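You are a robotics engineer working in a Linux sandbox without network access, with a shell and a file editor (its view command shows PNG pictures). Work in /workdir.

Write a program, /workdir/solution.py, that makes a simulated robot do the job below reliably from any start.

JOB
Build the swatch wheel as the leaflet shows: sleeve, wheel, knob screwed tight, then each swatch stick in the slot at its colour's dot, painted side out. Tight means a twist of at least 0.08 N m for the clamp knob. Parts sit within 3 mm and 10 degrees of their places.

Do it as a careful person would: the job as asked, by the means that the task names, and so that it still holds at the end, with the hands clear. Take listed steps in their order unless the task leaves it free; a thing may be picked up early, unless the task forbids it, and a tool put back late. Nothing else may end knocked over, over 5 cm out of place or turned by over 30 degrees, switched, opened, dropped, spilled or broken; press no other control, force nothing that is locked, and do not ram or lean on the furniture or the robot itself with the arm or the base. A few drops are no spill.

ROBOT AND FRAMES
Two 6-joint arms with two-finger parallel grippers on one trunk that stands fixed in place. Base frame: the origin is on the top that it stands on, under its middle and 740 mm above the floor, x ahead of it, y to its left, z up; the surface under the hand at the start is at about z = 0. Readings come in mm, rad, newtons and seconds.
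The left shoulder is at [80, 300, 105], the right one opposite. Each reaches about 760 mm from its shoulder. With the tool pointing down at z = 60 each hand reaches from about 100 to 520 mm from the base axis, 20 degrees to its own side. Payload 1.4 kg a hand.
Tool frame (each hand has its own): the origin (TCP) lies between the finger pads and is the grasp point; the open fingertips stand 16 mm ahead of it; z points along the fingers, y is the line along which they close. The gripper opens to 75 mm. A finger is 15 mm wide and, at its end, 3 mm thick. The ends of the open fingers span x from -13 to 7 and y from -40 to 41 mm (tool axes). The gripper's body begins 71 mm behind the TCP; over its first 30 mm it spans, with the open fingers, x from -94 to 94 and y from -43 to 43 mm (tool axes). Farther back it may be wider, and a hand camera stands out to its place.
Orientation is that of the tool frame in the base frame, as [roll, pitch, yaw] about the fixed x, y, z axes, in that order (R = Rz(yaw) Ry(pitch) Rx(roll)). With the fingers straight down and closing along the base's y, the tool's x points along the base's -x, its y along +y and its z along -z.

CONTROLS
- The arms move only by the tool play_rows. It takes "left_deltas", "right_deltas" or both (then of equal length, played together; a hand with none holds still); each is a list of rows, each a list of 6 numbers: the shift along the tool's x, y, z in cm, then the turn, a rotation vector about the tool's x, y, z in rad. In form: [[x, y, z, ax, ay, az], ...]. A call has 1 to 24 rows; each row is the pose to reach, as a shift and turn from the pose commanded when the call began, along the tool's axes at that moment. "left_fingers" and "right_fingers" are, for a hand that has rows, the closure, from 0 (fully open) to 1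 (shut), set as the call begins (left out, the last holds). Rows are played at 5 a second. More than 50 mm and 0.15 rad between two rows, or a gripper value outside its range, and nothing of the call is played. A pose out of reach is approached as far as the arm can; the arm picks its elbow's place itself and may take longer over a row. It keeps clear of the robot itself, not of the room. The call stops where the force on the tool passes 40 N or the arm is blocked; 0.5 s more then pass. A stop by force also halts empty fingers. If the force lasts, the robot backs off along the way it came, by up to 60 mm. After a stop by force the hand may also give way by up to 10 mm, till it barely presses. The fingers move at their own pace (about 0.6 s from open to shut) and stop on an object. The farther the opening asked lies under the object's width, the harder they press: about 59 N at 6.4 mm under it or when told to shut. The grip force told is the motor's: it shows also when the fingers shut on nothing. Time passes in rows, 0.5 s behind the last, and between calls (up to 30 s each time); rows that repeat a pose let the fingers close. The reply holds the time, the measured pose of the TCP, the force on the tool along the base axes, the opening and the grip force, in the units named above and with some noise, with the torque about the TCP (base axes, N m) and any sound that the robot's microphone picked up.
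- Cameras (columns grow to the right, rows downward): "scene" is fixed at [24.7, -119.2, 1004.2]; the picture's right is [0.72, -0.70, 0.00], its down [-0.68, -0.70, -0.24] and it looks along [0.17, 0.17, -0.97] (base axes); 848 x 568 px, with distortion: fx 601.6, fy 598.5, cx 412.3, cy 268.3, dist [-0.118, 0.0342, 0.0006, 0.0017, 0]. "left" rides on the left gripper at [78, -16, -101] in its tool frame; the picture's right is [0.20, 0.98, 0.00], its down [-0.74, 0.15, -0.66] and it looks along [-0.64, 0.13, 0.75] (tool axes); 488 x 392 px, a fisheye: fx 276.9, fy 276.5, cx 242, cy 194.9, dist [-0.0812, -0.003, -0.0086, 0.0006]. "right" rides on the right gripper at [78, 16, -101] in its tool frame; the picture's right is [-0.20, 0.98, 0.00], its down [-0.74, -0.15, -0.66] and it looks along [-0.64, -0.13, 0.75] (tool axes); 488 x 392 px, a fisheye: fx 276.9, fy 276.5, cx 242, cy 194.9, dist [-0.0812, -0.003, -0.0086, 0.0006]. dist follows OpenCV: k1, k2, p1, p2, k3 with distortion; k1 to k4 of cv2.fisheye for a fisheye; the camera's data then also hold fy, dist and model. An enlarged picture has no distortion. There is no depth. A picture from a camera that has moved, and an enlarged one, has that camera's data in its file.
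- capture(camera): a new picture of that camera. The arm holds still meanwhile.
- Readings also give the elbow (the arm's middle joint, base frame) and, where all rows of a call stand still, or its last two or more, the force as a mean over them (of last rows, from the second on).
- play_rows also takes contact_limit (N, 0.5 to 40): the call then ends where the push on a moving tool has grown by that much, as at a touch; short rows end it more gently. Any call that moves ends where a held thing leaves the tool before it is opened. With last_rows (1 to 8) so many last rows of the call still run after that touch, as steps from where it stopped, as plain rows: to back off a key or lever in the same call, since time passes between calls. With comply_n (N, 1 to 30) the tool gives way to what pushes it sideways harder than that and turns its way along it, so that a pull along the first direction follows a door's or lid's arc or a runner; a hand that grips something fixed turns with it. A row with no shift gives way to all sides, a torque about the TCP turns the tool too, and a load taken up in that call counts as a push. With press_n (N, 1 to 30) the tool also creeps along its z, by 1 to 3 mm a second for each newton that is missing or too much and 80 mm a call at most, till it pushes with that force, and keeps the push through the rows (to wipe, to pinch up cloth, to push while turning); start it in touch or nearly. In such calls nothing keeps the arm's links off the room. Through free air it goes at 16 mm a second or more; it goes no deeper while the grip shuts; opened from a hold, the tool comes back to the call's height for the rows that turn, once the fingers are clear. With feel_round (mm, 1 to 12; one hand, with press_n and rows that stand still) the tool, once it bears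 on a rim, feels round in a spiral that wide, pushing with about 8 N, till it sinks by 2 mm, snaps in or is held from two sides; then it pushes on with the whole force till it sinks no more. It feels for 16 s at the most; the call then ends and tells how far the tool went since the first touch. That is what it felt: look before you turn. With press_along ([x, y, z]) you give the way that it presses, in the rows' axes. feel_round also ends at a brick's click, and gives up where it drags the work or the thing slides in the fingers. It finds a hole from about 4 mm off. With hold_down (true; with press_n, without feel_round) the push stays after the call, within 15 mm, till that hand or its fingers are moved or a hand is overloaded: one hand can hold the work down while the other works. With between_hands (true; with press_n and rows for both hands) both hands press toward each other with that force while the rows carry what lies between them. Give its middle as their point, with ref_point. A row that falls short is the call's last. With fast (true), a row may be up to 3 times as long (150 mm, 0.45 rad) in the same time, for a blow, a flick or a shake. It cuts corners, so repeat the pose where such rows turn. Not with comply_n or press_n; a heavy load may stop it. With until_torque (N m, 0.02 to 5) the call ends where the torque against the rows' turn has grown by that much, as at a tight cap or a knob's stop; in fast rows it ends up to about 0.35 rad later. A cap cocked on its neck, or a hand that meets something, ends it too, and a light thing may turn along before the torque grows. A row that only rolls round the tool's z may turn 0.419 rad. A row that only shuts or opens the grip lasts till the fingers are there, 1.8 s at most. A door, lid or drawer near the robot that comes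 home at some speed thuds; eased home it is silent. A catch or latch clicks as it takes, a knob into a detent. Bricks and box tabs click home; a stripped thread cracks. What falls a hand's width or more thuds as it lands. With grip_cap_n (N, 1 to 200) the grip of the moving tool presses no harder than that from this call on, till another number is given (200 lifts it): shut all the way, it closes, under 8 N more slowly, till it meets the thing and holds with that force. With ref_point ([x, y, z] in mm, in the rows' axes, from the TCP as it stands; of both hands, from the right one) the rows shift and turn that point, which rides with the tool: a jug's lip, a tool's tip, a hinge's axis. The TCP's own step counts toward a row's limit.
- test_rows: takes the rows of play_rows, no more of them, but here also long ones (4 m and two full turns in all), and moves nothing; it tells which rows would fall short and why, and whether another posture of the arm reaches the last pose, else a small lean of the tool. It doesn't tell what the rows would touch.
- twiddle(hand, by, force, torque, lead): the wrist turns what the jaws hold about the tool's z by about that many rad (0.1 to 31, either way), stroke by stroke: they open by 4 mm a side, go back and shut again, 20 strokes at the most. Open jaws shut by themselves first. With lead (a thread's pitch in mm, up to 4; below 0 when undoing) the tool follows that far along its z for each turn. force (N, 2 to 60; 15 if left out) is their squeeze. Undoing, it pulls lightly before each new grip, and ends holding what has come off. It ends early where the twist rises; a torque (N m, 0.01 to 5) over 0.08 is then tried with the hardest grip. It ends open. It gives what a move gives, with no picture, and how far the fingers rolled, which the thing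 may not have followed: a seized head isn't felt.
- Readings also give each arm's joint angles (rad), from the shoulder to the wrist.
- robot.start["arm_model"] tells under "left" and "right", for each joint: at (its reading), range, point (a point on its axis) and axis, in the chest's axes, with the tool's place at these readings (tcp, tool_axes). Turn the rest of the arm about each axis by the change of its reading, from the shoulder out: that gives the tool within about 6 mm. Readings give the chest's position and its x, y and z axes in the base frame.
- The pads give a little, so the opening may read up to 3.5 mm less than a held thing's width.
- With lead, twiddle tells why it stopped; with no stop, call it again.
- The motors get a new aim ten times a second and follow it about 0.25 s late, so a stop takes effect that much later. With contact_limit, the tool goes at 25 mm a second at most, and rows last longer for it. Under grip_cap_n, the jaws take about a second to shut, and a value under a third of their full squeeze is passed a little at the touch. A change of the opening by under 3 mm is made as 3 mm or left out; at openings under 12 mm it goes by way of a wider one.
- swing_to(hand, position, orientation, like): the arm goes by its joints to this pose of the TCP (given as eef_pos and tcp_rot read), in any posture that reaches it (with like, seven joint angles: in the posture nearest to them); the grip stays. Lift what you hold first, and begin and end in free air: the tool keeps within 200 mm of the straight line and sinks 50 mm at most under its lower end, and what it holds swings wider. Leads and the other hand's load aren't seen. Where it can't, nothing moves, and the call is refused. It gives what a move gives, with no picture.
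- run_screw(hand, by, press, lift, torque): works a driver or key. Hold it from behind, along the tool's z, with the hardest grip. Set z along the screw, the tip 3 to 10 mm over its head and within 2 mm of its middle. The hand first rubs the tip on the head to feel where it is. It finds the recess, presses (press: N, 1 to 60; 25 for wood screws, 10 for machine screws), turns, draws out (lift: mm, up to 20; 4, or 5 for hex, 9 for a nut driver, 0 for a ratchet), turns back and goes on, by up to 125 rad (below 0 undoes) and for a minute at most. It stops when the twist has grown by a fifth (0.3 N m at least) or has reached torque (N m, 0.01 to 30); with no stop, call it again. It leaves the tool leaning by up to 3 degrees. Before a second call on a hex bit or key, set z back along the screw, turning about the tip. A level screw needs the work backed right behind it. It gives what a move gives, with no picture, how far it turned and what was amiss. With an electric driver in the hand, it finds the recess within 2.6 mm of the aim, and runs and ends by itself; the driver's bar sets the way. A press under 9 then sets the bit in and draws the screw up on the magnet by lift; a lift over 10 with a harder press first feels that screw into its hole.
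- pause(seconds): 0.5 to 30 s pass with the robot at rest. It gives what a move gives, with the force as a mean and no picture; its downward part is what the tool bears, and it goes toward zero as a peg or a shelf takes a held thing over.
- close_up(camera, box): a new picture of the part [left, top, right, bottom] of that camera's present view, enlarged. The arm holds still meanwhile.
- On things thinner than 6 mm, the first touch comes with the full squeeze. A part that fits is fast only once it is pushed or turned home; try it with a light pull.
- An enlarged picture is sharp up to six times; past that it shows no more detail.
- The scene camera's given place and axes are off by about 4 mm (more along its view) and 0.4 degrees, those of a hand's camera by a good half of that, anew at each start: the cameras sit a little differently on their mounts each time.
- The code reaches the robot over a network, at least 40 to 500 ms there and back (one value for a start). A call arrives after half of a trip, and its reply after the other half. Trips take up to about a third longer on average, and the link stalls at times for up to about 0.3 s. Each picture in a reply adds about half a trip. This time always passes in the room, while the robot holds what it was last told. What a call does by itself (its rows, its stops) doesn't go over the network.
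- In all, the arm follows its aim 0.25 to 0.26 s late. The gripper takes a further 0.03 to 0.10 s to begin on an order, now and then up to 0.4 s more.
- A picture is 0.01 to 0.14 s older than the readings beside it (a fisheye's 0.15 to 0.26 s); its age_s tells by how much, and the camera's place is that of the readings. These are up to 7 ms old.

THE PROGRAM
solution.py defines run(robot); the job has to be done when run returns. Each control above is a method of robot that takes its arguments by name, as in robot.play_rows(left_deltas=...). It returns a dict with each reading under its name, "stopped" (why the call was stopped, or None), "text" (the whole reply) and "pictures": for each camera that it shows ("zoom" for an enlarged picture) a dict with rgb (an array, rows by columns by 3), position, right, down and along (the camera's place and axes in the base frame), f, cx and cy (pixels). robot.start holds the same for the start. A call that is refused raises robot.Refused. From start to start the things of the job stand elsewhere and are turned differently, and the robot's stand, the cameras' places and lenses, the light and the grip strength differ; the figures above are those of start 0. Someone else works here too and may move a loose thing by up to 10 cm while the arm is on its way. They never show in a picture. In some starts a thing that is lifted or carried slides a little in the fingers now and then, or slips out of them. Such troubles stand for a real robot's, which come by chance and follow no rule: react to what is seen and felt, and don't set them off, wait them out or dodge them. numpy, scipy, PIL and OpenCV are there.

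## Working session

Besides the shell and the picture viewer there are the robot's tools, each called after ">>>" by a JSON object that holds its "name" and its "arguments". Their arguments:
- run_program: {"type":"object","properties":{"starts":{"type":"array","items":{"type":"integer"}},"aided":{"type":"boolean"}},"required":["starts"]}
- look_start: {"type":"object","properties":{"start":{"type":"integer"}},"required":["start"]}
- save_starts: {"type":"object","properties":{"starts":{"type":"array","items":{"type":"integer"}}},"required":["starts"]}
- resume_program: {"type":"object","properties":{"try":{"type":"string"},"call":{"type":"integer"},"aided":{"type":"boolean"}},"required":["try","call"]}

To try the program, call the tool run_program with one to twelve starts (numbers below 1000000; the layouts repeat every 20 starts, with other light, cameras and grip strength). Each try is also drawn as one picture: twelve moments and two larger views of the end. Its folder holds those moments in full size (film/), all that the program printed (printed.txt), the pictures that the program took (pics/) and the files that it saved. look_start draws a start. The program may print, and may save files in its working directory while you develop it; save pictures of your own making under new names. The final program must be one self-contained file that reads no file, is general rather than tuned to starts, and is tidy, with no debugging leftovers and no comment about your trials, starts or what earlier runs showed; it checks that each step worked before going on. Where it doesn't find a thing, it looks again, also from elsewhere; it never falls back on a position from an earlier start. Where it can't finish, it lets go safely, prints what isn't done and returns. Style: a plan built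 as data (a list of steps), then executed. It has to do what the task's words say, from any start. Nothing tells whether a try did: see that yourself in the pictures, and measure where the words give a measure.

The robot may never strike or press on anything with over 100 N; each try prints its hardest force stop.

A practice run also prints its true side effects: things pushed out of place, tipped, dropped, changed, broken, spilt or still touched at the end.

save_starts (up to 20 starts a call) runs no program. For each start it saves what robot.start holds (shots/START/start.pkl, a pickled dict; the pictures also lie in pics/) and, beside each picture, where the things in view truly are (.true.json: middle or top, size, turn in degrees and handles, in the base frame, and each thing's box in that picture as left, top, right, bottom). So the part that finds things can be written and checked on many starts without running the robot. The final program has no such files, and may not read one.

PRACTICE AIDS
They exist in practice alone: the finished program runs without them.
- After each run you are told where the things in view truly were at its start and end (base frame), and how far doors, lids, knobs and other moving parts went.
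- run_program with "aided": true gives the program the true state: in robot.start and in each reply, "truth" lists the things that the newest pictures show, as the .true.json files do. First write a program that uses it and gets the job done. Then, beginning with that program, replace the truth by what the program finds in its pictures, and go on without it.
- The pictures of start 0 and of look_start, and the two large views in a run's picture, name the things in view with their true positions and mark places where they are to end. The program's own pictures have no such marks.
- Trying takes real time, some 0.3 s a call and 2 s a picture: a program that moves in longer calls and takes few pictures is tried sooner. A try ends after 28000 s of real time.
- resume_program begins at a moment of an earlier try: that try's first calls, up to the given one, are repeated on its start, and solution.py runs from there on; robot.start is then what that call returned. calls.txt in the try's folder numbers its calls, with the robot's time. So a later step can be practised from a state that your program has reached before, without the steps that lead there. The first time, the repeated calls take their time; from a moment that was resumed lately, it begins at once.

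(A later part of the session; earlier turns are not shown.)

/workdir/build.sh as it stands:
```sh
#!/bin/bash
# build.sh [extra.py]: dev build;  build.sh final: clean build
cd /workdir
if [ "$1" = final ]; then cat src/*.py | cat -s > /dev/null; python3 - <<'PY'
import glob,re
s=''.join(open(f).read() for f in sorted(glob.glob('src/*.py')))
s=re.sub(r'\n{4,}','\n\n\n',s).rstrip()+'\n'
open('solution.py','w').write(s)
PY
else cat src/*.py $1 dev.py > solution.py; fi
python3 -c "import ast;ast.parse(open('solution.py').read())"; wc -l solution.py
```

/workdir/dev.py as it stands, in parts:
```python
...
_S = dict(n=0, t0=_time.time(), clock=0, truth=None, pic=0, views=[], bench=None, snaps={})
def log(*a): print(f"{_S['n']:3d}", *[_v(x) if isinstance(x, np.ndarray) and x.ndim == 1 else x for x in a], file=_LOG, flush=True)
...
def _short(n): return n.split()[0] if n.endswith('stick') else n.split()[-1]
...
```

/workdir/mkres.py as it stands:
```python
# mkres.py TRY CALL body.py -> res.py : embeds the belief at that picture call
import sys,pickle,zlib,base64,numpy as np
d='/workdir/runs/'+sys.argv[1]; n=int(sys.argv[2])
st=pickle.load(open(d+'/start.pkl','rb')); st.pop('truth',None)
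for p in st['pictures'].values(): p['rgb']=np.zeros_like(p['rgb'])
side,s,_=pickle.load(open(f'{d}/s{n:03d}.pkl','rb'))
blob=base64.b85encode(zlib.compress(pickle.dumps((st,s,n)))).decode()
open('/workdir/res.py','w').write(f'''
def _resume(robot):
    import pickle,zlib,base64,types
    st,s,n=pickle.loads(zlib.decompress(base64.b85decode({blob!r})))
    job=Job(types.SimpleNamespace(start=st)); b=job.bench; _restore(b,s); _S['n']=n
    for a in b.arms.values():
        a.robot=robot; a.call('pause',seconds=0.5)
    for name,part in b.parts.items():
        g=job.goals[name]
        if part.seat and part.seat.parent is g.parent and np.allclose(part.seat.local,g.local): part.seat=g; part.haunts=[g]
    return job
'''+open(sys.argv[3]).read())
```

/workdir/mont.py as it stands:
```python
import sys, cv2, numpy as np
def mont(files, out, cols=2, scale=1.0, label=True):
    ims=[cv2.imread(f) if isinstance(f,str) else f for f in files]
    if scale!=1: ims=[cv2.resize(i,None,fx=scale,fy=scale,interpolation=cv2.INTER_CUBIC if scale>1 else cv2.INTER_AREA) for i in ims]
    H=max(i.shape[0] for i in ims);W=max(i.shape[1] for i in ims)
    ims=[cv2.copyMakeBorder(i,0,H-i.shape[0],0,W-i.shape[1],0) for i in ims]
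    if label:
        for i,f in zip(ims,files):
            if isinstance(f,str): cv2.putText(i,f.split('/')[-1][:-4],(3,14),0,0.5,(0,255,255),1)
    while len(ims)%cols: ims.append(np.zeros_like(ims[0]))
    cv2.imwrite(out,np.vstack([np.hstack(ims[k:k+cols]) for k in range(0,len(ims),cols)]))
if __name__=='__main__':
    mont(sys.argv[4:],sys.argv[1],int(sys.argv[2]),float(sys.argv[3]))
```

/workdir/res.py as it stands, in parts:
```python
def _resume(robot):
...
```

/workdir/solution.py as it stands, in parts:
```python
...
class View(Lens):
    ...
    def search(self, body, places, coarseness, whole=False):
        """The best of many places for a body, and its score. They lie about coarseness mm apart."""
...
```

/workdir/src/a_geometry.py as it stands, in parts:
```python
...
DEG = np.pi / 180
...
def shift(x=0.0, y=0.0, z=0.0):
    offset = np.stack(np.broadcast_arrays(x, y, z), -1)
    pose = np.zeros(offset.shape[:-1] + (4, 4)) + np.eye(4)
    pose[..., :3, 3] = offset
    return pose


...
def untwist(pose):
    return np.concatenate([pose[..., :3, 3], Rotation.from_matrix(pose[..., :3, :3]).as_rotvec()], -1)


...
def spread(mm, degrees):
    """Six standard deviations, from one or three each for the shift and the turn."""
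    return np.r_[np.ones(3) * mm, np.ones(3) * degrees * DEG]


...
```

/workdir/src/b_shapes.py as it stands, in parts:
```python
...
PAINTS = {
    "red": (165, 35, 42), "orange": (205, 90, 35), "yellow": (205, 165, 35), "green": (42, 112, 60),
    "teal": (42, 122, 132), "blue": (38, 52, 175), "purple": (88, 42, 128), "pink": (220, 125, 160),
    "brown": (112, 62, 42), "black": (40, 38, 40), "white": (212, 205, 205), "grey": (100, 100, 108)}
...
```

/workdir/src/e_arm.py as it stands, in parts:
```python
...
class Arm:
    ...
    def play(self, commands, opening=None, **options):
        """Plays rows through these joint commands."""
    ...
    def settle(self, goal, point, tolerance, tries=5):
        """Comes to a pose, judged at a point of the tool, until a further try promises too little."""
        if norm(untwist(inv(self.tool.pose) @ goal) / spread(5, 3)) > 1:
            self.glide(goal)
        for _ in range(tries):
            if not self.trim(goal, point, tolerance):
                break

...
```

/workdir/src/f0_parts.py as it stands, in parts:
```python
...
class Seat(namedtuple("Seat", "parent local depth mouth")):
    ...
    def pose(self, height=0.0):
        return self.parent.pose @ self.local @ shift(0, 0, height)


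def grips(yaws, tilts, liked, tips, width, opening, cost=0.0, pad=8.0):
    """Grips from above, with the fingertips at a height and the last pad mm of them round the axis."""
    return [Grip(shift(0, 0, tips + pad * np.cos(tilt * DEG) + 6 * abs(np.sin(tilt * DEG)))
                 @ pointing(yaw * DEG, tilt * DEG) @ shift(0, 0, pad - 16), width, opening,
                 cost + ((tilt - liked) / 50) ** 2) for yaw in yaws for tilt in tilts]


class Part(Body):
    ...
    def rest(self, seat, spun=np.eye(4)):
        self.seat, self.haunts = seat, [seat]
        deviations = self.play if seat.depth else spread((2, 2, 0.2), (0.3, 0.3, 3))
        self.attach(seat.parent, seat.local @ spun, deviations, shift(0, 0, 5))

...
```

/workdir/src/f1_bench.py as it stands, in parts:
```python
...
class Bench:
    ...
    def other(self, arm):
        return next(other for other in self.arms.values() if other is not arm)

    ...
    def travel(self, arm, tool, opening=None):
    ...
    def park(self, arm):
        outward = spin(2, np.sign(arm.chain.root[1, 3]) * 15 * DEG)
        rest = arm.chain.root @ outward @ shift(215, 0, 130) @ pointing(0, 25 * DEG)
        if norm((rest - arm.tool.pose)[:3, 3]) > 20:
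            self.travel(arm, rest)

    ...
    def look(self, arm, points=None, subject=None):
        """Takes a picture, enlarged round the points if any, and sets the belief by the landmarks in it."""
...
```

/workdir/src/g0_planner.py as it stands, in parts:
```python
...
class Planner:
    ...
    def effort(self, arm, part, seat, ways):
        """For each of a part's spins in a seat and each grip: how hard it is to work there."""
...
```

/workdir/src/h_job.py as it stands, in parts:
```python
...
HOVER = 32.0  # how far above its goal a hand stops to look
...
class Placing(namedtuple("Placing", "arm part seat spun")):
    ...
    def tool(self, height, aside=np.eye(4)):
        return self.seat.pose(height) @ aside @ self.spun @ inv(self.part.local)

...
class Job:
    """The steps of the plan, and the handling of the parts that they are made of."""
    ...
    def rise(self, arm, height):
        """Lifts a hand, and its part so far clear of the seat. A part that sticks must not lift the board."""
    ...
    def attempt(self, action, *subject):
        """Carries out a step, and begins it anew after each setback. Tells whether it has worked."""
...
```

```bash
cd /workdir && grep -E "TOUCH|MISS|NARROW|OPENED|END|SETBACK|CRASH|LEAN" runs/030_start209/log.txt | cut -c1-200
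```

```text
608 ===== TOUCH orange left 5 0.46 6 {'grip_cap_n': 200} lean -0.0
611 LEAN -3.3 wheel:-91.0 red:1/0 ora:-3/5 yel:-3/5 gre:-3/5 tea:2/5 blu:-3/5 pur:-3/5 pin:-2/5 bro:-2/5 bla:-2/5 whi:4/5 gre:4/5
613 LEAN -4.6 wheel:-91.0 red:1/0 ora:-3/5 yel:-3/5 gre:-3/5 tea:2/5 blu:-3/5 pur:-3/5 pin:-2/5 bro:-2/5 bla:-2/5 whi:4/5 gre:4/5
614 MISS [0.0 0.4 -0.0 -0.6 0.0 0.1]
616 NARROW 5.6 0.0 wheel:-91.0 red:1/0 ora:1/1 yel:-3/5 gre:-3/5 tea:2/5 blu:-3/5 pur:-3/5 pin:-2/5 bro:-2/5 bla:-2/5 whi:4/5 gre:4/5
616 MISS [-0.5 0.7 -0.2 -0.6 -0.1 0.1]
618 OPENED 1.1 wheel:-91.0 red:1/0 ora:1/1 yel:-3/5 gre:-3/5 tea:2/5 blu:-3/5 pur:-3/5 pin:-2/5 bro:-2/5 bla:-2/5 whi:4/5 gre:4/5
619 ===== TOUCH yellow left 5 0.52 5 {'grip_cap_n': 200} lean -4.6
621 LEAN -0.0 wheel:-91.0 red:1/0 ora:1/1 yel:-3/5 gre:-3/5 tea:2/5 blu:-3/5 pur:-3/5 pin:-2/5 bro:-2/5 bla:-2/5 whi:4/5 gre:4/5
624 LEAN -5.0 wheel:-91.0 red:1/0 ora:1/1 yel:-3/5 gre:-3/5 tea:2/5 blu:-3/5 pur:-3/5 pin:-2/5 bro:-2/5 bla:-2/5 whi:4/5 gre:4/5
624 MISS [0.3 -0.1 0.6 -0.4 -0.4 -0.3]
626 NARROW 5.3 0.0 wheel:-91.0 red:1/0 ora:1/0 yel:-0/0 gre:-3/5 tea:2/5 blu:-3/5 pur:-3/5 pin:-2/5 bro:-2/5 bla:-2/5 whi:4/5 gre:4/5
626 MISS [0.3 0.0 0.6 -0.4 -0.4 -0.3]
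628 OPENED 4.0 wheel:-91.0 red:1/0 ora:1/0 yel:-0/0 gre:-3/5 tea:2/5 blu:-3/5 pur:-3/5 pin:-2/5 bro:-2/5 bla:-2/5 whi:4/5 gre:4/5
629 ===== TOUCH green right 5 0.53 6 {'grip_cap_n': 3} lean -4.3
632 LEAN -5.2 wheel:-91.0 red:1/0 ora:1/0 yel:-0/0 gre:-3/5 tea:2/5 blu:-3/5 pur:-3/5 pin:-2/5 bro:-2/5 bla:-2/5 whi:4/5 gre:4/5
635 LEAN 7.7 wheel:-91.0 red:1/0 ora:1/0 yel:-0/0 gre:-3/5 tea:2/5 blu:-3/5 pur:-3/5 pin:-2/5 bro:-2/5 bla:-2/5 whi:4/5 gre:4/5
637 MISS [0.3 0.3 0.5 -0.5 0.2 -0.2]
639 NARROW 6.6 0.2 wheel:-91.0 red:1/0 ora:1/0 yel:-0/0 gre:1/2 tea:2/5 blu:-3/5 pur:-3/5 pin:-2/5 bro:-2/5 bla:-2/5 whi:4/5 gre:4/5
639 MISS [-0.5 -0.7 -0.5 -0.6 -0.0 -0.2]
641 OPENED -7.7 wheel:-91.0 red:1/0 ora:1/0 yel:-0/0 gre:2/5 tea:2/5 blu:-3/5 pur:-3/5 pin:-2/5 bro:-2/5 bla:-2/5 whi:4/5 gre:4/5
642 ===== TOUCH teal right 5 0.53 5 {'grip_cap_n': 3} lean 5.5
644 LEAN 5.2 wheel:-91.0 red:1/0 ora:1/0 yel:-0/0 gre:2/5 tea:2/5 blu:-3/5 pur:-3/5 pin:-2/5 bro:-2/5 bla:-2/5 whi:4/5 gre:4/5
646 LEAN -0.0 wheel:-91.0 red:1/0 ora:1/0 yel:-0/0 gre:2/5 tea:2/5 blu:-3/5 pur:-3/5 pin:-2/5 bro:-2/5 bla:-2/5 whi:4/5 gre:4/5
646 MISS [-0.1 0.1 -0.4 0.1 -0.2 -0.0]
648 NARROW 4.6 0.0 wheel:-91.0 red:1/0 ora:1/0 yel:-0/0 gre:2/5 tea:-1/0 blu:-3/5 pur:-3/5 pin:-2/5 bro:-2/5 bla:-2/5 whi:4/5 gre:4/5
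648 MISS [-0.2 0.0 -0.4 0.0 -0.2 -0.0]
650 OPENED 0.0 wheel:-91.0 red:1/0 ora:1/0 yel:-0/0 gre:2/5 tea:2/5 blu:-3/5 pur:-3/5 pin:-2/5 bro:-2/5 bla:-2/5 whi:4/5 gre:4/5
651 ===== TOUCH blue right 5 0.6 6 {'grip_cap_n': 200} lean -3.9
653 LEAN -5.0 wheel:-91.0 red:1/0 ora:1/0 yel:-0/0 gre:2/5 tea:2/5 blu:-3/5 pur:-3/5 pin:-2/5 bro:-2/5 bla:-2/5 whi:4/5 gre:4/5
657 LEAN -6.0 wheel:-91.0 red:1/0 ora:1/0 yel:-0/0 gre:2/5 tea:2/5 blu:-3/5 pur:-3/5 pin:-2/5 bro:-2/5 bla:-2/5 whi:4/5 gre:4/5
657 MISS [0.1 -0.4 0.1 0.2 -0.0 0.2]
659 NARROW 6.9 0.1 wheel:-91.0 red:1/0 ora:1/0 yel:-0/0 gre:2/5 tea:2/5 blu:2/2 pur:-3/5 pin:-2/5 bro:-2/5 bla:-2/5 whi:4/5 gre:4/5
659 MISS [-1.1 -0.5 -0.7 0.2 -0.3 0.2]
661 OPENED 1.8 wheel:-91.0 red:1/0 ora:1/0 yel:-0/0 gre:2/5 tea:2/5 blu:2/2 pur:-3/5 pin:-2/5 bro:-2/5 bla:-2/5 whi:4/5 gre:4/5
662 ===== TOUCH purple left 13 0.55 5 {'grip_cap_n': 200} lean -4.5
665 LEAN -5.4 wheel:-91.0 red:1/0 ora:1/0 yel:-0/0 gre:2/5 tea:2/5 blu:2/2 pur:-3/5 pin:-2/5 bro:-2/5 bla:-2/5 whi:4/5 gre:4/5
668 LEAN -6.2 wheel:-91.0 red:1/0 ora:1/0 yel:-0/0 gre:2/5 tea:2/5 blu:2/2 pur:-3/5 pin:-2/5 bro:-2/5 bla:-2/5 whi:4/5 gre:4/5
668 MISS [0.3 -0.1 0.4 -0.2 0.2 0.6]
670 NARROW 4.3 -6.3 wheel:-91.0 red:1/0 ora:1/0 yel:-0/0 gre:2/5 tea:2/5 blu:2/2 pur:0/1 pin:-2/5 bro:-2/5 bla:-2/5 whi:4/5 gre:4/5
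670 MISS [0.7 -0.5 0.1 -0.1 0.2 0.6]
672 OPENED -6.4 wheel:-91.0 red:1/0 ora:1/0 yel:-0/0 gre:2/5 tea:2/5 blu:2/2 pur:-3/5 pin:-2/5 bro:-2/5 bla:-2/5 whi:4/5 gre:4/5
673 ===== TOUCH pink left 13 0.46 6 {'grip_cap_n': 3} lean -0.0
675 LEAN -5.4 wheel:-91.0 red:1/0 ora:1/0 yel:-0/0 gre:2/5 tea:2/5 blu:2/2 pur:-3/5 pin:-2/5 bro:-2/5 bla:-2/5 whi:4/5 gre:4/5
678 LEAN -5.1 wheel:-91.0 red:1/0 ora:1/0 yel:-0/0 gre:2/5 tea:2/5 blu:2/2 pur:-3/5 pin:-2/5 bro:-2/5 bla:-2/5 whi:4/5 gre:4/5
682 MISS [0.6 -0.4 -0.2 0.1 0.2 0.0]
684 NARROW 5.6 0.4 wheel:-91.0 red:1/0 ora:1/0 yel:-0/0 gre:2/5 tea:2/5 blu:2/2 pur:-3/5 pin:-1/1 bro:-2/5 bla:-2/5 whi:4/5 gre:4/5
684 MISS [0.6 -0.4 -0.7 0.0 0.2 0.1]
686 OPENED -1.8 wheel:-91.0 red:1/0 ora:1/0 yel:-0/0 gre:2/5 tea:2/5 blu:2/2 pur:-3/5 pin:-1/2 bro:-2/5 bla:-2/5 whi:4/5 gre:4/5
687 ===== TOUCH brown left 13 0.45 5 {'grip_cap_n': 3} lean 0.0
689 LEAN -4.9 wheel:-91.0 red:1/0 ora:1/0 yel:-0/0 gre:2/5 tea:2/5 blu:2/2 pur:-3/5 pin:-1/2 bro:-2/5 bla:-2/5 whi:4/5 gre:4/5
692 LEAN -4.9 wheel:-91.0 red:1/0 ora:1/0 yel:-0/0 gre:2/5 tea:2/5 blu:2/2 pur:-3/5 pin:-1/2 bro:-2/5 bla:-2/5 whi:4/5 gre:4/5
692 MISS [-0.3 -0.3 0.7 0.4 0.3 -0.2]
694 NARROW 5.6 0.5 wheel:-91.0 red:1/0 ora:1/0 yel:-0/0 gre:2/5 tea:2/5 blu:2/2 pur:-3/5 pin:-1/2 bro:1/1 bla:-2/5 whi:4/5 gre:4/5
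694 MISS [0.6 -0.0 1.4 0.3 0.4 -0.1]
696 OPENED 0.3 wheel:-91.0 red:1/0 ora:1/0 yel:-0/0 gre:2/5 tea:2/5 blu:2/2 pur:-3/5 pin:-1/2 bro:0/0 bla:-2/5 whi:4/5 gre:4/5
697 ===== TOUCH black left 13 0.44 6 {'grip_cap_n': 200} lean -4.9
699 LEAN -4.7 wheel:-91.0 red:1/0 ora:1/0 yel:-0/0 gre:2/5 tea:2/5 blu:2/2 pur:-3/5 pin:-1/2 bro:0/0 bla:-2/5 whi:4/5 gre:4/5
702 LEAN -4.9 wheel:-91.0 red:1/0 ora:1/0 yel:-0/0 gre:2/5 tea:2/5 blu:2/2 pur:-3/5 pin:-1/2 bro:0/0 bla:-2/5 whi:4/5 gre:4/5
703 MISS [0.3 -0.1 1.0 -0.1 0.0 0.1]
705 NARROW 5.3 0.5 wheel:-91.0 red:1/0 ora:1/0 yel:-0/0 gre:2/5 tea:2/5 blu:2/2 pur:-3/5 pin:-1/2 bro:1/0 bla:1/1 whi:4/5 gre:4/5
705 MISS [-0.5 0.5 1.4 -0.3 -0.0 0.1]
707 OPENED -12.9 wheel:-91.0 red:1/0 ora:1/0 yel:-0/0 gre:2/5 tea:2/5 blu:2/2 pur:-3/5 pin:-1/2 bro:1/0 bla:-2/5 whi:4/5 gre:4/5
708 ===== TOUCH white right 14 1.01 5 {'grip_cap_n': 200} lean 4.8
711 LEAN 5.8 wheel:-91.0 red:1/0 ora:1/0 yel:-0/0 gre:2/5 tea:2/5 blu:2/2 pur:-3/5 pin:-1/2 bro:1/0 bla:-2/5 whi:4/5 gre:4/5
714 LEAN -0.0 wheel:-91.0 red:1/0 ora:1/0 yel:-0/0 gre:2/5 tea:2/5 blu:2/2 pur:-3/5 pin:-1/2 bro:1/0 bla:-2/5 whi:4/5 gre:4/5
715 MISS [-0.0 0.1 0.0 0.4 -0.3 0.2]
717 NARROW 5.9 -0.0 wheel:-91.0 red:1/0 ora:1/0 yel:-0/0 gre:2/5 tea:2/5 blu:2/2 pur:-3/5 pin:-1/2 bro:1/0 bla:-2/5 whi:1/0 gre:4/5
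717 MISS [-0.5 -0.4 -0.1 0.4 -0.3 -0.0]
719 OPENED -3.6 wheel:-91.0 red:1/0 ora:1/0 yel:-0/0 gre:2/5 tea:2/5 blu:2/2 pur:-3/5 pin:-1/2 bro:1/0 bla:-2/5 whi:3/3 gre:4/5
720 ===== TOUCH grey right 13 0.54 6 {'grip_cap_n': 3} lean 5.3
722 LEAN 5.9 wheel:-91.0 red:1/0 ora:1/0 yel:-0/0 gre:2/5 tea:2/5 blu:2/2 pur:-3/5 pin:-1/2 bro:1/0 bla:-2/5 whi:3/3 gre:4/5
724 LEAN 5.8 wheel:-91.0 red:1/0 ora:1/0 yel:-0/0 gre:2/5 tea:2/5 blu:2/2 pur:-3/5 pin:-1/2 bro:1/0 bla:-2/5 whi:3/3 gre:4/5
725 MISS [0.4 -0.3 -0.1 0.3 0.0 0.4]
727 NARROW 6.9 -0.1 wheel:-91.0 red:0/0 ora:1/0 yel:-0/0 gre:3/5 tea:3/5 blu:2/3 pur:-2/5 pin:-0/2 bro:1/0 bla:-2/5 whi:3/3 gre:-0/1
727 MISS [0.8 0.4 0.2 0.2 0.1 0.4]
729 OPENED -2.5 wheel:-91.0 red:0/0 ora:1/0 yel:-0/0 gre:3/5 tea:3/5 blu:2/3 pur:-2/5 pin:-0/2 bro:1/0 bla:-2/5 whi:3/3 gre:-0/1
736 END [np.float64(0.8), np.float64(0.5), np.float64(0.2), np.float64(5.5), np.float64(5.1), np.float64(3.8), np.float64(-4.4), np.float64(-0.5), np.float64(1.6), np.float64(-5.0), np.float64(3.1), n
```

```bash
cd /workdir && cat > tmp/ex_str.py <<'E'

TOUCHES = grips((90, 270), range(-16, 41, 8), 8, 53, 3, 22)
def _lean(stick): return float(round(untwist(inv(stick.seat.pose()) @ stick.pose)[4] / DEG, 1))
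def _tr():
    out = []
    for t in _S['truth'] or []:
        n = _short(t['name'])
        if n in PAINTS: out.append(f"{n[:3]}:{norm(np.array(t['centre'][:2]) - (295, 30)) - 62:.0f}/{t['tilt']}")
    return ' '.join(out)
def _one(name): return [f"{norm(np.array(t['centre'][:2]) - (295, 30)) - 62:.1f}/{t['tilt']}" for t in _S['truth'] if _short(t['name']) == name]
def straighten(self, name, narrows):
    bench, stick, seat = self.bench, self.bench.parts[name], self.goals[name]
    costs = np.array([self.planner.effort(arm, stick, seat, TOUCHES)[0] + [g.cost for g in TOUCHES] for arm in self.planner.arms])
    k, g = np.unravel_index(np.argmin(costs), costs.shape)
    arm, grip = self.planner.arms[k], TOUCHES[g]
    log('===== TOUCH', name, arm.side, g, round(costs.min(), 2), 'lean', _lean(stick))
    bench.park(bench.other(arm))
    bench.travel(arm, shift(0, 0, HOVER) @ seat.pose() @ grip.pose, grip.opening)
    for tolerance in (1.0, 0.4):
        stick.rest(seat)
        bench.look(arm, np.vstack([stick.points, bench.wheel.points]))
        arm.settle(seat.pose() @ grip.pose, np.zeros(3), tolerance, 4)
    log('MISS', untwist(inv(seat.pose()) @ arm.tool.pose @ inv(grip.pose) @ shift(0, 0, 58)) / spread(1, 1), _one(name))
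    for narrow in narrows:
        arm.play(np.tile(arm.origin, (6, 1)), narrow, grip_cap_n=200)
        w, G = arm.width, arm.readings[arm.side + '_grasp_force']
        arm.play(np.tile(arm.origin, (6, 1)), grip.opening)
        bench.look(arm, np.vstack([stick.points, bench.wheel.points]))
        log('OPENED', narrow, w, G, _one(name), (untwist(inv(seat.pose()) @ arm.tool.pose @ inv(grip.pose) @ shift(0, 0, 58))[0]).round(1), '|', _tr())
    self.rise(arm, HOVER)
def run(robot):
    job = _resume(robot)
    for k, name in enumerate(("orange", "yellow", "green", "teal", "blue", "purple", "pink", "brown", "black", "white", "grey")):
        try: straighten(job, name, [(2.5, 3.5, 1.5), (1.5, 2.5, 3.5), (3.5, 1.5, 2.5)][k % 3])
        except Setback: pass
    job.attempt(Job.inspect)
    log('END', [_lean(s) for s in job.bench.sticks if s.known], _tr())
    job.attempt(Job.withdraw)
E
python3 mkres.py 028_start209 606 tmp/ex_str.py && ./build.sh res.py
```

```text
2168 solution.py
```

>>> {"name": "resume_program", "arguments": {"try": "028_start209", "call": 606, "aided": true}}

```text
start 209: the program ran to its end; ended at 1298 s after 204 calls; force stops 0; side effects: none; picture: runs/031_start209/film.png
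truly, at the start (base frame, mm): spacer sleeve middle [367.0, -176.0, 33.0], turned 177.0 degrees; slotted wheel middle [365.0, 235.0, 25.0], turned -70.0 degrees; red swatch stick middle [227.0, 152.0, 45.0], turned -90.0 degrees; orange swatch stick middle [227.0, -160.0, 45.0], turned -90.0 degrees; yellow swatch stick middle [227.0, 288.0, 45.0], turned -90.0 degrees; green swatch stick middle [227.0, -228.0, 45.0], turned -90.0 degrees; teal swatch stick middle [227.0, 220.0, 45.0], turned -90.0 degrees; blue swatch stick middle [227.0, -92.0, 45.0], turned -90.0 degrees; purple swatch stick middle [227.0, -262.0, 45.0], turned -90.0 degrees; pink swatch stick middle [227.0, 322.0, 45.0], turned -90.0 degrees; brown swatch stick middle [227.0, -194.0, 45.0], turned -90.0 degrees; black swatch stick middle [227.0, 254.0, 45.0], turned -90.0 degrees; white swatch stick middle [227.0, -126.0, 45.0], turned -90.0 degrees; grey swatch stick middle [227.0, 186.0, 45.0], turned -90.0 degrees; clamp knob middle [321.0, -226.0, 17.0], turned 82.0 degrees; green parts board middle [330.0, 30.0, 10.0], turned -90.0 degrees
truly, at the end (base frame, mm): spacer sleeve middle [295.0, 31.0, 47.0], turned 162.0 degrees; slotted wheel middle [295.0, 31.0, 89.0], turned -91.0 degrees; red swatch stick middle [233.0, 32.0, 112.0], turned -91.0 degrees; orange swatch stick middle [241.0, 1.0, 112.0], turned -61.0 degrees; yellow swatch stick middle [261.0, -25.0, 112.0], turned -31.0 degrees; green swatch stick middle [310.0, -81.0, 10.0], turned 115.0 degrees; teal swatch stick middle [326.0, -27.0, 112.0], turned 29.0 degrees; blue swatch stick middle [346.0, 0.0, 112.0], turned 59.0 degrees; purple swatch stick middle [356.0, 29.0, 112.0], turned 89.0 degrees; pink swatch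 stick middle [348.0, 59.0, 112.0], turned 119.0 degrees; brown swatch stick middle [326.0, 82.0, 112.0], turned 149.0 degrees; black swatch stick middle [297.0, 96.0, 112.0], turned 179.0 degrees; white swatch stick middle [264.0, 88.0, 112.0], turned -151.0 degrees; grey swatch stick middle [242.0, 63.0, 112.0], turned -121.0 degrees; clamp knob middle [295.0, 31.0, 114.0], turned 113.0 degrees; swatch wheel foot middle [295.0, 31.0, 63.0], turned -90.0 degrees
```

```bash
cd /workdir && grep -E "TOUCH|MISS|NARROW|OPENED|END|SETBACK|CRASH|LEAN" runs/031_start209/log.txt | cut -c1-200
```

```text
608 ===== TOUCH orange left 5 0.56 lean -0.0
615 MISS [0.0 -0.1 57.6 -0.1 0.5 -0.7] ['-2.9/5']
618 OPENED 2.5 2.6 6.2 ['-0.2/1'] -0.0 | red:0/0 ora:-0/1 yel:-4/5 gre:-3/5 tea:2/5 blu:-3/5 pur:-2/5 pin:-2/5 bro:-2/5 bla:-2/5 whi:4/5 gre:4/5
621 OPENED 3.5 3.6 0.1 ['2.0/4'] -0.3 | red:1/0 ora:2/4 yel:-4/5 gre:-3/5 tea:2/5 blu:-3/5 pur:-2/5 pin:-2/5 bro:-2/5 bla:-2/5 whi:4/5 gre:4/5
624 OPENED 1.5 2.6 9.6 ['2.9/5'] 0.1 | red:1/0 ora:3/5 yel:-4/5 gre:-3/5 tea:2/5 blu:-3/5 pur:-2/5 pin:-2/5 bro:-2/5 bla:-2/5 whi:4/5 gre:4/5
625 ===== TOUCH yellow left 5 0.62 lean -4.6
634 MISS [-0.2 0.1 56.9 0.1 0.5 0.6] ['-3.7/5']
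637 OPENED 1.5 2.6 8.5 ['2.1/5'] 0.3 | red:0/0 ora:3/5 yel:2/5 gre:-3/5 tea:2/5 blu:-3/5 pur:-2/5 pin:-2/5 bro:-2/5 bla:-2/5 whi:4/5 gre:4/5
640 OPENED 2.5 2.6 4.3 ['-1.5/3'] 0.9 | red:0/0 ora:3/5 yel:-1/3 gre:-3/5 tea:2/5 blu:-3/5 pur:-2/5 pin:-2/5 bro:-2/5 bla:-2/5 whi:4/5 gre:4/5
643 OPENED 3.5 3.6 0.0 ['0.8/2'] 1.1 | red:0/0 ora:3/5 yel:1/2 gre:-3/5 tea:2/5 blu:-3/5 pur:-2/5 pin:-2/5 bro:-2/5 bla:-2/5 whi:4/5 gre:4/5
644 ===== TOUCH green right 5 0.62 lean -4.3
658 MISS [-2.0 3.3 68.4 1.3 2.3 0.0] ['-5.9/12']
661 OPENED 3.5 4.0 0.1 ['-6.0/11'] -3.9 | red:1/2 ora:4/7 yel:2/5 gre:-6/11 tea:3/7 blu:-3/5 pur:-3/6 pin:-2/7 bro:-3/7 bla:-3/7 whi:2/4 gre:2/5
664 OPENED 1.5 1.3 0.5 ['-6.0/11'] -3.3 | red:1/2 ora:3/7 yel:2/5 gre:-6/11 tea:2/7 blu:-2/5 pur:-3/6 pin:-3/7 bro:-2/7 bla:-3/7 whi:3/4 gre:3/5
667 OPENED 2.5 2.3 0.1 ['-6.7/15'] -4.0 | red:1/2 ora:4/7 yel:2/5 gre:-7/15 tea:2/7 blu:-3/5 pur:-3/6 pin:-3/7 bro:-2/7 bla:-2/7 whi:4/4 gre:3/5
668 ===== TOUCH teal right 5 0.63 lean 5.5
678 MISS [-0.1 -0.1 57.1 -0.4 0.3 -0.1] ['1.6/5']
679 SETBACK the right arm: stopped in row 1 (right hand): the held thing left the tool; the commanded pose is now the meas
679 ===== TOUCH blue right 5 0.7 lean -3.9
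686 MISS [0.1 0.5 57.5 0.2 -0.8 -0.1] ['-2.8/5']
689 OPENED 1.5 2.0 59.6 ['-1.1/0'] -0.2 | red:0/0 ora:-1/0 yel:2/6 gre:50/89 tea:-0/2 blu:-1/0 pur:1/0 pin:-2/5 bro:-1/5 bla:-1/5 whi:1/0 gre:0/0
692 OPENED 2.5 2.6 5.5 ['0.3/0'] -0.2 | red:0/0 ora:-1/0 yel:2/6 gre:50/89 tea:-0/2 blu:0/0 pur:1/0 pin:-2/5 bro:-1/5 bla:-1/5 whi:2/0 gre:0/0
695 OPENED 3.5 3.6 0.1 ['-2.0/2'] -0.2 | red:0/0 ora:-1/0 yel:2/6 gre:50/89 tea:-0/2 blu:-2/2 pur:1/0 pin:-2/5 bro:-1/5 bla:-1/5 whi:2/0 gre:0/0
696 ===== TOUCH purple left 13 0.66 lean -4.5
706 MISS [0.5 0.0 58.4 0.2 -0.6 0.2] ['1.0/0']
709 OPENED 3.5 3.3 1.0 ['0.0/0'] -0.7 | red:0/0 ora:-1/0 yel:2/5 gre:50/89 tea:-0/2 blu:-2/2 pur:0/0 pin:-2/5 bro:-1/5 bla:-1/5 whi:2/0 gre:0/0
712 OPENED 1.5 2.6 10.0 ['3.0/5'] 0.1 | red:0/0 ora:0/0 yel:3/5 gre:50/89 tea:1/2 blu:-3/4 pur:3/5 pin:-2/5 bro:-2/5 bla:-1/5 whi:2/0 gre:1/0
715 OPENED 2.5 2.6 4.5 ['-1.0/2'] 0.5 | red:0/0 ora:0/0 yel:3/5 gre:50/89 tea:1/2 blu:-3/4 pur:-1/2 pin:-2/5 bro:-2/5 bla:-1/5 whi:2/0 gre:0/0
716 ===== TOUCH pink left 13 0.55 lean 0.0
725 MISS [0.3 -0.5 58.7 -0.1 -0.7 -0.6] ['-2.0/5']
728 OPENED 2.5 2.6 6.8 ['2.5/4'] 0.6 | red:0/0 ora:0/0 yel:3/5 gre:50/89 tea:1/2 blu:-3/4 pur:-1/2 pin:2/4 bro:-2/5 bla:-1/5 whi:2/0 gre:0/0
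731 OPENED 3.5 3.3 0.7 ['-2.0/5'] 0.5 | red:0/0 ora:0/0 yel:2/5 gre:50/89 tea:1/2 blu:-3/4 pur:-1/2 pin:-2/5 bro:-2/5 bla:-1/5 whi:2/0 gre:0/0
734 OPENED 1.5 2.6 10.6 ['1.6/1'] 0.5 | red:0/0 ora:0/0 yel:2/5 gre:50/89 tea:1/2 blu:-3/4 pur:-1/2 pin:2/1 bro:-2/5 bla:-1/5 whi:2/0 gre:0/0
735 ===== TOUCH brown left 12 0.54 lean 0.0
740 MISS [0.3 -0.0 58.0 0.4 -0.0 -0.3] ['-2.0/5']
743 OPENED 1.5 2.6 9.9 ['1.6/1'] 0.6 | red:0/0 ora:0/0 yel:3/5 gre:50/89 tea:1/2 blu:-3/5 pur:-1/2 pin:-1/3 bro:2/1 bla:-1/5 whi:2/0 gre:1/0
746 OPENED 2.5 3.0 4.5 ['1.6/0'] 0.7 | red:0/0 ora:0/0 yel:3/5 gre:50/89 tea:1/2 blu:-3/5 pur:-1/2 pin:-1/3 bro:2/0 bla:-1/5 whi:2/0 gre:1/0
749 OPENED 3.5 4.0 0.1 ['-2.0/5'] 0.7 | red:0/0 ora:0/0 yel:3/5 gre:50/89 tea:1/3 blu:-3/5 pur:-1/2 pin:-1/3 bro:-2/5 bla:-1/5 whi:2/0 gre:1/0
750 ===== TOUCH black left 13 0.54 lean -4.9
754 MISS [-0.2 0.4 58.7 -0.0 0.2 0.1] ['-1.0/5']
757 OPENED 3.5 3.6 0.1 ['-1.0/5'] -0.6 | red:0/0 ora:0/0 yel:3/5 gre:50/89 tea:1/3 blu:-3/5 pur:-1/2 pin:-1/3 bro:-2/5 bla:-1/5 whi:2/0 gre:1/0
760 OPENED 1.5 2.6 7.6 ['1.0/0'] -0.3 | red:0/0 ora:0/0 yel:3/5 gre:50/89 tea:1/3 blu:-3/5 pur:-2/2 pin:-1/3 bro:-2/5 bla:1/0 whi:2/0 gre:0/0
763 OPENED 2.5 3.0 4.4 ['4.0/5'] 0.3 | red:0/0 ora:0/0 yel:3/5 gre:50/89 tea:1/3 blu:-4/5 pur:-2/2 pin:-1/3 bro:-2/5 bla:4/5 whi:2/0 gre:0/0
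764 ===== TOUCH white right 13 0.74 lean 4.8
770 MISS [-0.1 -0.4 57.4 -0.6 0.0 -0.1] ['1.5/0']
773 OPENED 2.5 2.6 4.1 ['1.1/0'] 0.5 | red:0/0 ora:0/0 yel:3/5 gre:50/89 tea:2/3 blu:-3/5 pur:-1/3 pin:-2/4 bro:-2/5 bla:4/5 whi:1/0 gre:0/0
776 OPENED 3.5 3.6 0.0 ['1.1/0'] 0.5 | red:0/0 ora:0/0 yel:3/5 gre:50/89 tea:2/3 blu:-3/5 pur:-1/3 pin:-2/4 bro:-2/5 bla:4/5 whi:1/0 gre:0/0
779 OPENED 1.5 2.6 8.5 ['3.8/5'] 0.5 | red:0/0 ora:0/0 yel:3/5 gre:50/89 tea:2/3 blu:-3/5 pur:-1/3 pin:-2/4 bro:-2/5 bla:4/5 whi:4/5 gre:0/0
780 ===== TOUCH grey right 13 0.61 lean 5.3
787 MISS [-0.1 0.6 57.6 0.2 0.2 0.1] ['0.4/0']
790 OPENED 1.5 2.6 8.7 ['0.4/1'] 0.2 | red:0/0 ora:-1/0 yel:3/5 gre:50/89 tea:2/3 blu:-3/5 pur:-1/3 pin:-2/4 bro:-2/5 bla:4/5 whi:4/5 gre:0/1
793 OPENED 2.5 3.0 3.9 ['0.4/1'] 0.5 | red:0/0 ora:-1/0 yel:3/5 gre:50/89 tea:3/5 blu:-3/5 pur:-1/3 pin:-2/5 bro:-1/5 bla:4/5 whi:4/5 gre:0/1
796 OPENED 3.5 3.6 0.1 ['0.4/1'] 0.6 | red:0/0 ora:-1/0 yel:3/5 gre:50/89 tea:3/5 blu:-3/5 pur:-1/3 pin:-2/5 bro:-1/5 bla:4/5 whi:4/5 gre:0/1
809 END [0.7, 0.1, 7.0, 5.1, -4.2, -2.4, -3.2, -3.5, 5.3, 4.9, 0.9] red:0/0 ora:-1/0 yel:3/5 gre:50/89 tea:3/5 blu:-3/5 pur:-1/3 pin:-2/5 bro:-1/5 bla:4/5 whi:4/5 gre:0/1
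```

```bash
cd /workdir && ./build.sh final && md5sum solution.py bak/solution_final_a.py && python3 - <<'E'
import re,glob,numpy as np
C="red orange yellow green teal blue purple pink brown black white grey".split()
nums=lambda s:[float(x) for x in re.findall(r'-?\d+\.?\d*',s)]
v=[]
for f in glob.glob('runs/02[1-8]_*/log.txt'):
    goal=False
    for l in open(f):
        if 'PLAN seat' in l: goal=' goal' in l
        m=re.search(r'released (\w+) \[(.*?)\]',l)
        if m and m[1] in C and goal: v.append(nums(m[2]))
v=np.array(v); print(len(v),'sideways offset of the tip: sd',v[:,1].std().round(2),np.percentile(v[:,1],[1,5,50,95,99]))
# lean from opposite pairs in aided truths: the wheel's own place drops out
pairs={(1,1):[],(-1,-1):[]}
seen=set()
for f in glob.glob('runs/0*/log.txt'):
    for l in open(f):
        if ' TRUTH ' in l:
            t={m[1]:(nums(m[2]),float(m[4])) for m in re.finditer(r'(\w+):\[(.*?)\]/(-?\d+)/(\d+)',l)}
            for a,b in zip(C[:6],C[6:]):
                if a in t and b in t and t[a][1]==5 and t[b][1]==5 and t[a][0][2]==112 and t[b][0][2]==112:
                    r=np.hypot(*(np.array(t[a][0])-t[b][0])[:2])/2
                    if r>63.5: pairs[1,1].append(r)
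                    elif r<60.7: pairs[-1,-1].append(r)
for k,r in pairs.items(): print(k,len(r),np.mean(r).round(2) if r else None,(np.std(r)/np.sqrt(max(len(r),1))).round(2) if r else None)
E
awk '{print $1,$2,$4}' runs/029_start216/calls.txt | sed -n 44,100p | tr '\n' ';'
```

```text
1943 solution.py
ef0ba904adc2337f95f05e9588fe9302  solution.py
ef0ba904adc2337f95f05e9588fe9302  bak/solution_final_a.py
201 sideways offset of the tip: sd 0.3 [-0.8 -0.6  0.   0.4  0.8]
(1, 1) 3 65.32 0.06
(-1, -1) 13 59.5 0.06
44 70.5 play_rows;45 70.6 close_up;46 73.0 play_rows;47 74.0 play_rows;48 74.1 close_up;49 75.3 play_rows;50 76.3 play_rows;51 77.7 play_rows;52 79.1 play_rows;53 83.0 play_rows;54 87.0 play_rows;55 87.0 close_up;56 87.4 close_up;57 91.1 play_rows;58 91.9 swing_to;59 95.4 play_rows;60 96.2 swing_to;61 97.2 play_rows;62 101.1 play_rows;63 101.2 close_up;64 101.6 close_up;65 105.1 play_rows;66 105.9 swing_to;67 109.3 play_rows;68 110.1 swing_to;69 111.3 play_rows;70 114.5 play_rows;71 114.6 close_up;72 114.8 close_up;73 117.5 play_rows;74 118.3 swing_to;75 121.3 play_rows;76 122.1 swing_to;77 123.3 play_rows;78 127.0 play_rows;79 127.1 close_up;80 127.4 close_up;81 129.9 play_rows;82 130.7 swing_to;83 134.2 play_rows;84 135.0 swing_to;85 136.2 play_rows;86 139.5 play_rows;87 139.6 close_up;88 139.9 close_up;89 141.5 play_rows;90 142.5 play_rows;91 142.6 close_up;92 142.9 close_up;93 145.3 play_rows;94 146.2 play_rows;95 147.2 play_rows;96 149.6 play_rows;97 151.2 play_rows;98 152.3 play_rows;99 153.7 play_rows;100 155.6 play_rows;
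```

```bash
cd /workdir && P=runs/029_start216/pics; python3 mont.py tmp/m216.png 4 0.7 $P/048_zoom.png $P/055_zoom.png $P/056_zoom.png $P/063_zoom.png $P/079_zoom.png $P/087_zoom.png $P/088_zoom.png $P/091_zoom.png && ls -la tmp/m216.png
```

```text
[ WARN:0@0.014] global loadsave.cpp:275 findDecoder imread_('runs/029_start216/pics/048_zoom.png'): can't open/read file: check file path/integrity
[ WARN:0@0.014] global loadsave.cpp:275 findDecoder imread_('runs/029_start216/pics/055_zoom.png'): can't open/read file: check file path/integrity
[ WARN:0@0.028] global loadsave.cpp:275 findDecoder imread_('runs/029_start216/pics/063_zoom.png'): can't open/read file: check file path/integrity
[ WARN:0@0.039] global loadsave.cpp:275 findDecoder imread_('runs/029_start216/pics/087_zoom.png'): can't open/read file: check file path/integrity
[ WARN:0@0.050] global loadsave.cpp:275 findDecoder imread_('runs/029_start216/pics/091_zoom.png'): can't open/read file: check file path/integrity
Traceback (most recent call last):
  File "/workdir/mont.py", line 13, in <module>
    mont(sys.argv[4:],sys.argv[1],int(sys.argv[2]),float(sys.argv[3]))
    ~~~~^^^^^^^^^^^^^^^^^^^^^^^^^^^^^^^^^^^^^^^^^^^^^^^^^^^^^^^^^^^^^^
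  File "/workdir/mont.py", line 4, in mont
    if scale!=1: ims=[cv2.resize(i,None,fx=scale,fy=scale,interpolation=cv2.INTER_CUBIC if scale>1 else cv2.INTER_AREA) for i in ims]
                      ~~~~~~~~~~^^^^^^^^^^^^^^^^^^^^^^^^^^^^^^^^^^^^^^^^^^^^^^^^^^^^^^^^^^^^^^^^^^^^^^^^^^^^^^^^^^^^^^^
cv2.error: OpenCV(4.12.0) /io/opencv/modules/imgproc/src/resize.cpp:4208: error: (-215:Assertion failed) !ssize.empty() in function 'resize'
```

View /workdir/tmp/m216.png

```text
The path /workdir/tmp/m216.png does not exist. Please provide a valid path.
```

```bash
cd /workdir && P=runs/029_start216/pics; ls $P | grep png | sed -n 10,36p | tr '\n' ' '; F=$(ls $P/0[4-9]*_zoom.png | sed -n 3,14p); echo $F | sed "s|$P/||g"; python3 mont.py tmp/m216.png 4 0.7 $F
```

```text
025_zoom.png 029_zoom.png 036_zoom.png 037_zoom.png 040_zoom.png 041_zoom.png 051_zoom.png 052_zoom.png 056_zoom.png 060_zoom.png 069_zoom.png 070_zoom.png 079_zoom.png 080_zoom.png 088_zoom.png 089_zoom.png 098_zoom.png 099_zoom.png 107_zoom.png 108_zoom.png 112_zoom.png 113_zoom.png 123_zoom.png 124_zoom.png 128_zoom.png 130_zoom.png 137_zoom.png 051_zoom.png 052_zoom.png 056_zoom.png 060_zoom.png 069_zoom.png 070_zoom.png 079_zoom.png 080_zoom.png 088_zoom.png 089_zoom.png 098_zoom.png 099_zoom.png
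```

View /workdir/tmp/m216.png

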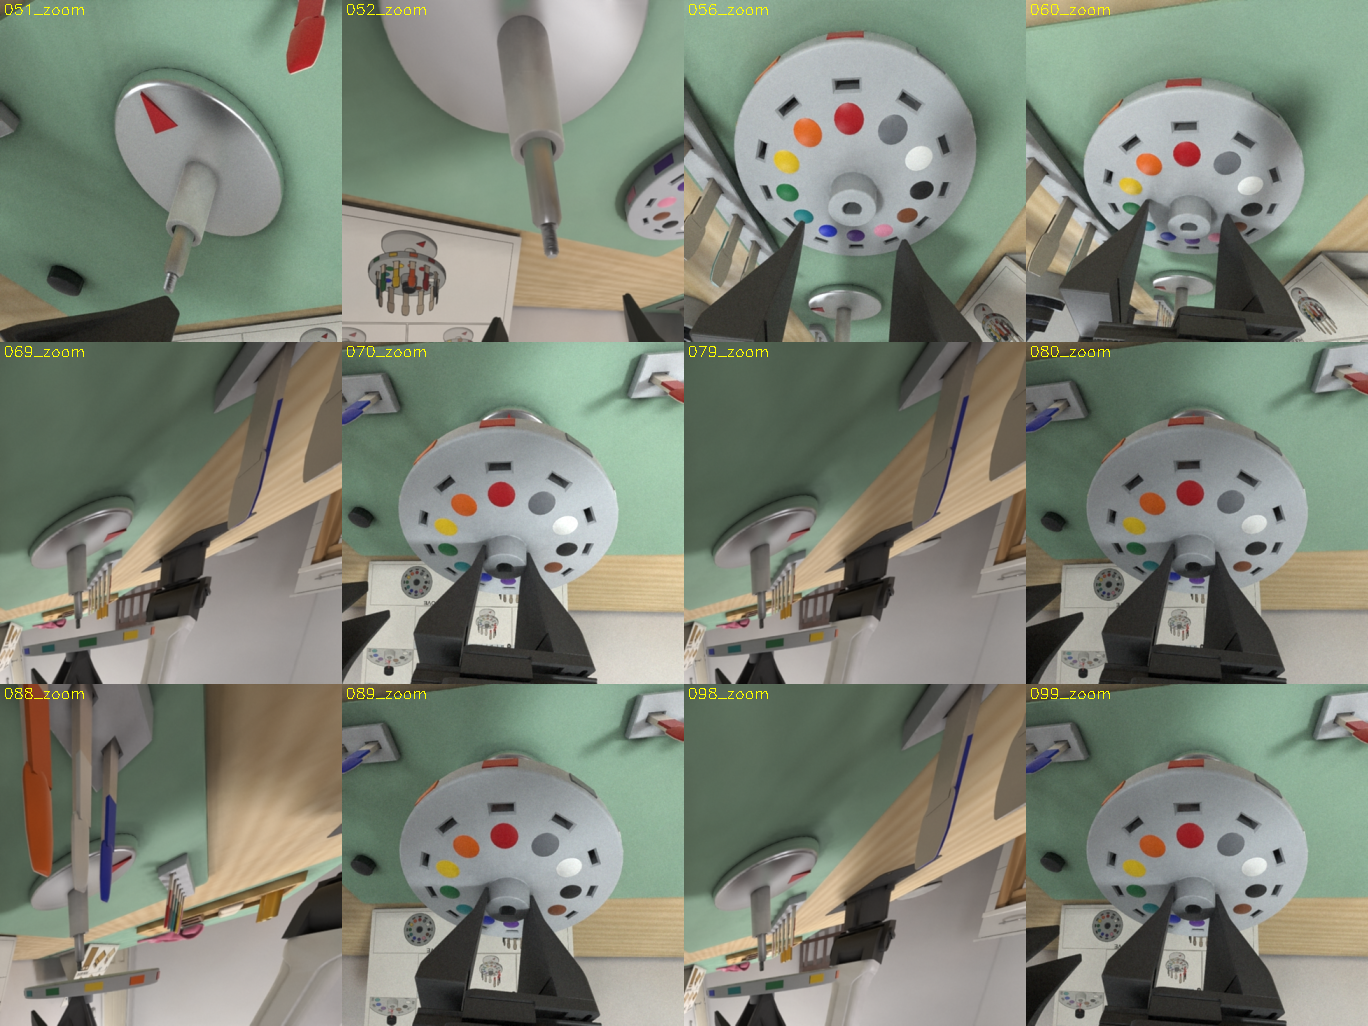

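```bash
cd /workdir && cut -c1-200 tmp/show.py; P=runs/031_start209; python3 mont.py tmp/m31.png 4 0.33 $P/v618.jpg $P/v624.jpg $P/v640.jpg $P/v692.jpg $P/v712.jpg $P/v731.jpg $P/v757.jpg $P/v779.jpg; grep -E "^6(4[4-9]|5[0-9]) " $P/log.txt | grep -v " ok " | cut -c1-150
```

```text
import sys; args=sys.argv[1:]; sys.argv=sys.argv[:1]
exec(open('/workdir/tmp/slide.py').read())
ims=[]
for arg in args:
    d,n=arg.split(':'); n=int(n); d='/workdir/runs/'+d; job=Job(Rob(d)); b=job.bench
    a,w,part=setup(job,d,n); look=b.look; vs=[]
    b.look=lambda h,p,s: vs.append(look(h,None,s)) or vs[-1]
    job.see([w,a],part,None); ims.append(np.vstack([cv2.resize(v.im,(340,340),interpolation=cv2.INTER_AREA) for v in vs]))
cv2.imwrite('/workdir/tmp/m.jpg',np.hstack(ims))
644 l play_ 5 [251.4 -18.6 178.6 -180.0 24.5 151.0] w 21.8 F [-1.3 2.7 -2.6] 
644 ===== TOUCH green right 5 0.62 lean -4.3
645 l play_ 12 [269.0 355.1 235.7 179.8 24.8 -165.2] w 21.8 F [0.8 0.7 0.8] 
646 r play_ 10 [281.9 -31.6 183.5 179.2 23.8 179.7] w 22.1 F [0.4 0.5 1.2] 
647 r PIC [199, 0, 423, 224]
648 MOVED green [294.0 -29.0 112.0] [298.0 -27.0 110.0] 0.0 10
648 r play_ 8 [285.8 -28.9 163.1 178.1 26.4 179.1] w 22.1 F [0.8 -0.8 10.8] 
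649 r play_ 2 [287.1 -27.2 162.2 177.6 26.8 178.9] w 22.1 F [-0.2 -0.1 13.3] 
650 r play_ 2 [286.7 -27.3 162.1 177.7 26.1 178.9] w 22.1 F [-0.8 -3.5 10.6] 
651 r play_ 2 [287.1 -26.2 161.3 177.5 26.2 179.5] w 22.1 F [-0.4 -3.3 16.0] 
652 r play_ 2 [285.9 -26.2 161.2 177.4 25.9 179.3] w 22.1 F [-0.5 -4.1 14.4] 
653 r PIC [184, 0, 431, 246]
653    FAIL wheel n98 s0.28 x12 [-0.6 -0.2 -2.5 -0.0 0.2 0.1]
654 r play_ 4 [288.3 -24.3 162.8 176.8 27.3 178.5] w 21.8 F [0.4 -3.4 20.0] 
655 r play_ 2 [287.6 -25.1 161.6 177.2 26.6 178.8] w 22.1 F [-1.5 -4.5 17.4] 
656 r play_ 2 [286.4 -25.2 159.7 177.7 25.8 179.1] w 22.1 F [0.4 -3.1 20.6] 
657 r play_ 2 [285.6 -25.2 156.7 177.5 25.6 179.2] w 22.1 F [0.3 -4.4 23.6] 
658 r play_ 2 [284.8 -25.8 156.6 177.5 25.3 179.2] w 22.1 F [0.0 -4.6 22.6] 
658 MISS [-2.0 3.3 68.4 1.3 2.3 0.0] ['-5.9/12']
659 r play_ 6 [284.2 -19.9 156.6 176.0 24.6 179.1] w 4.0 F [0.8 -3.7 22.6] T [0.06, -0.13, 0.0] G 0.1 
```

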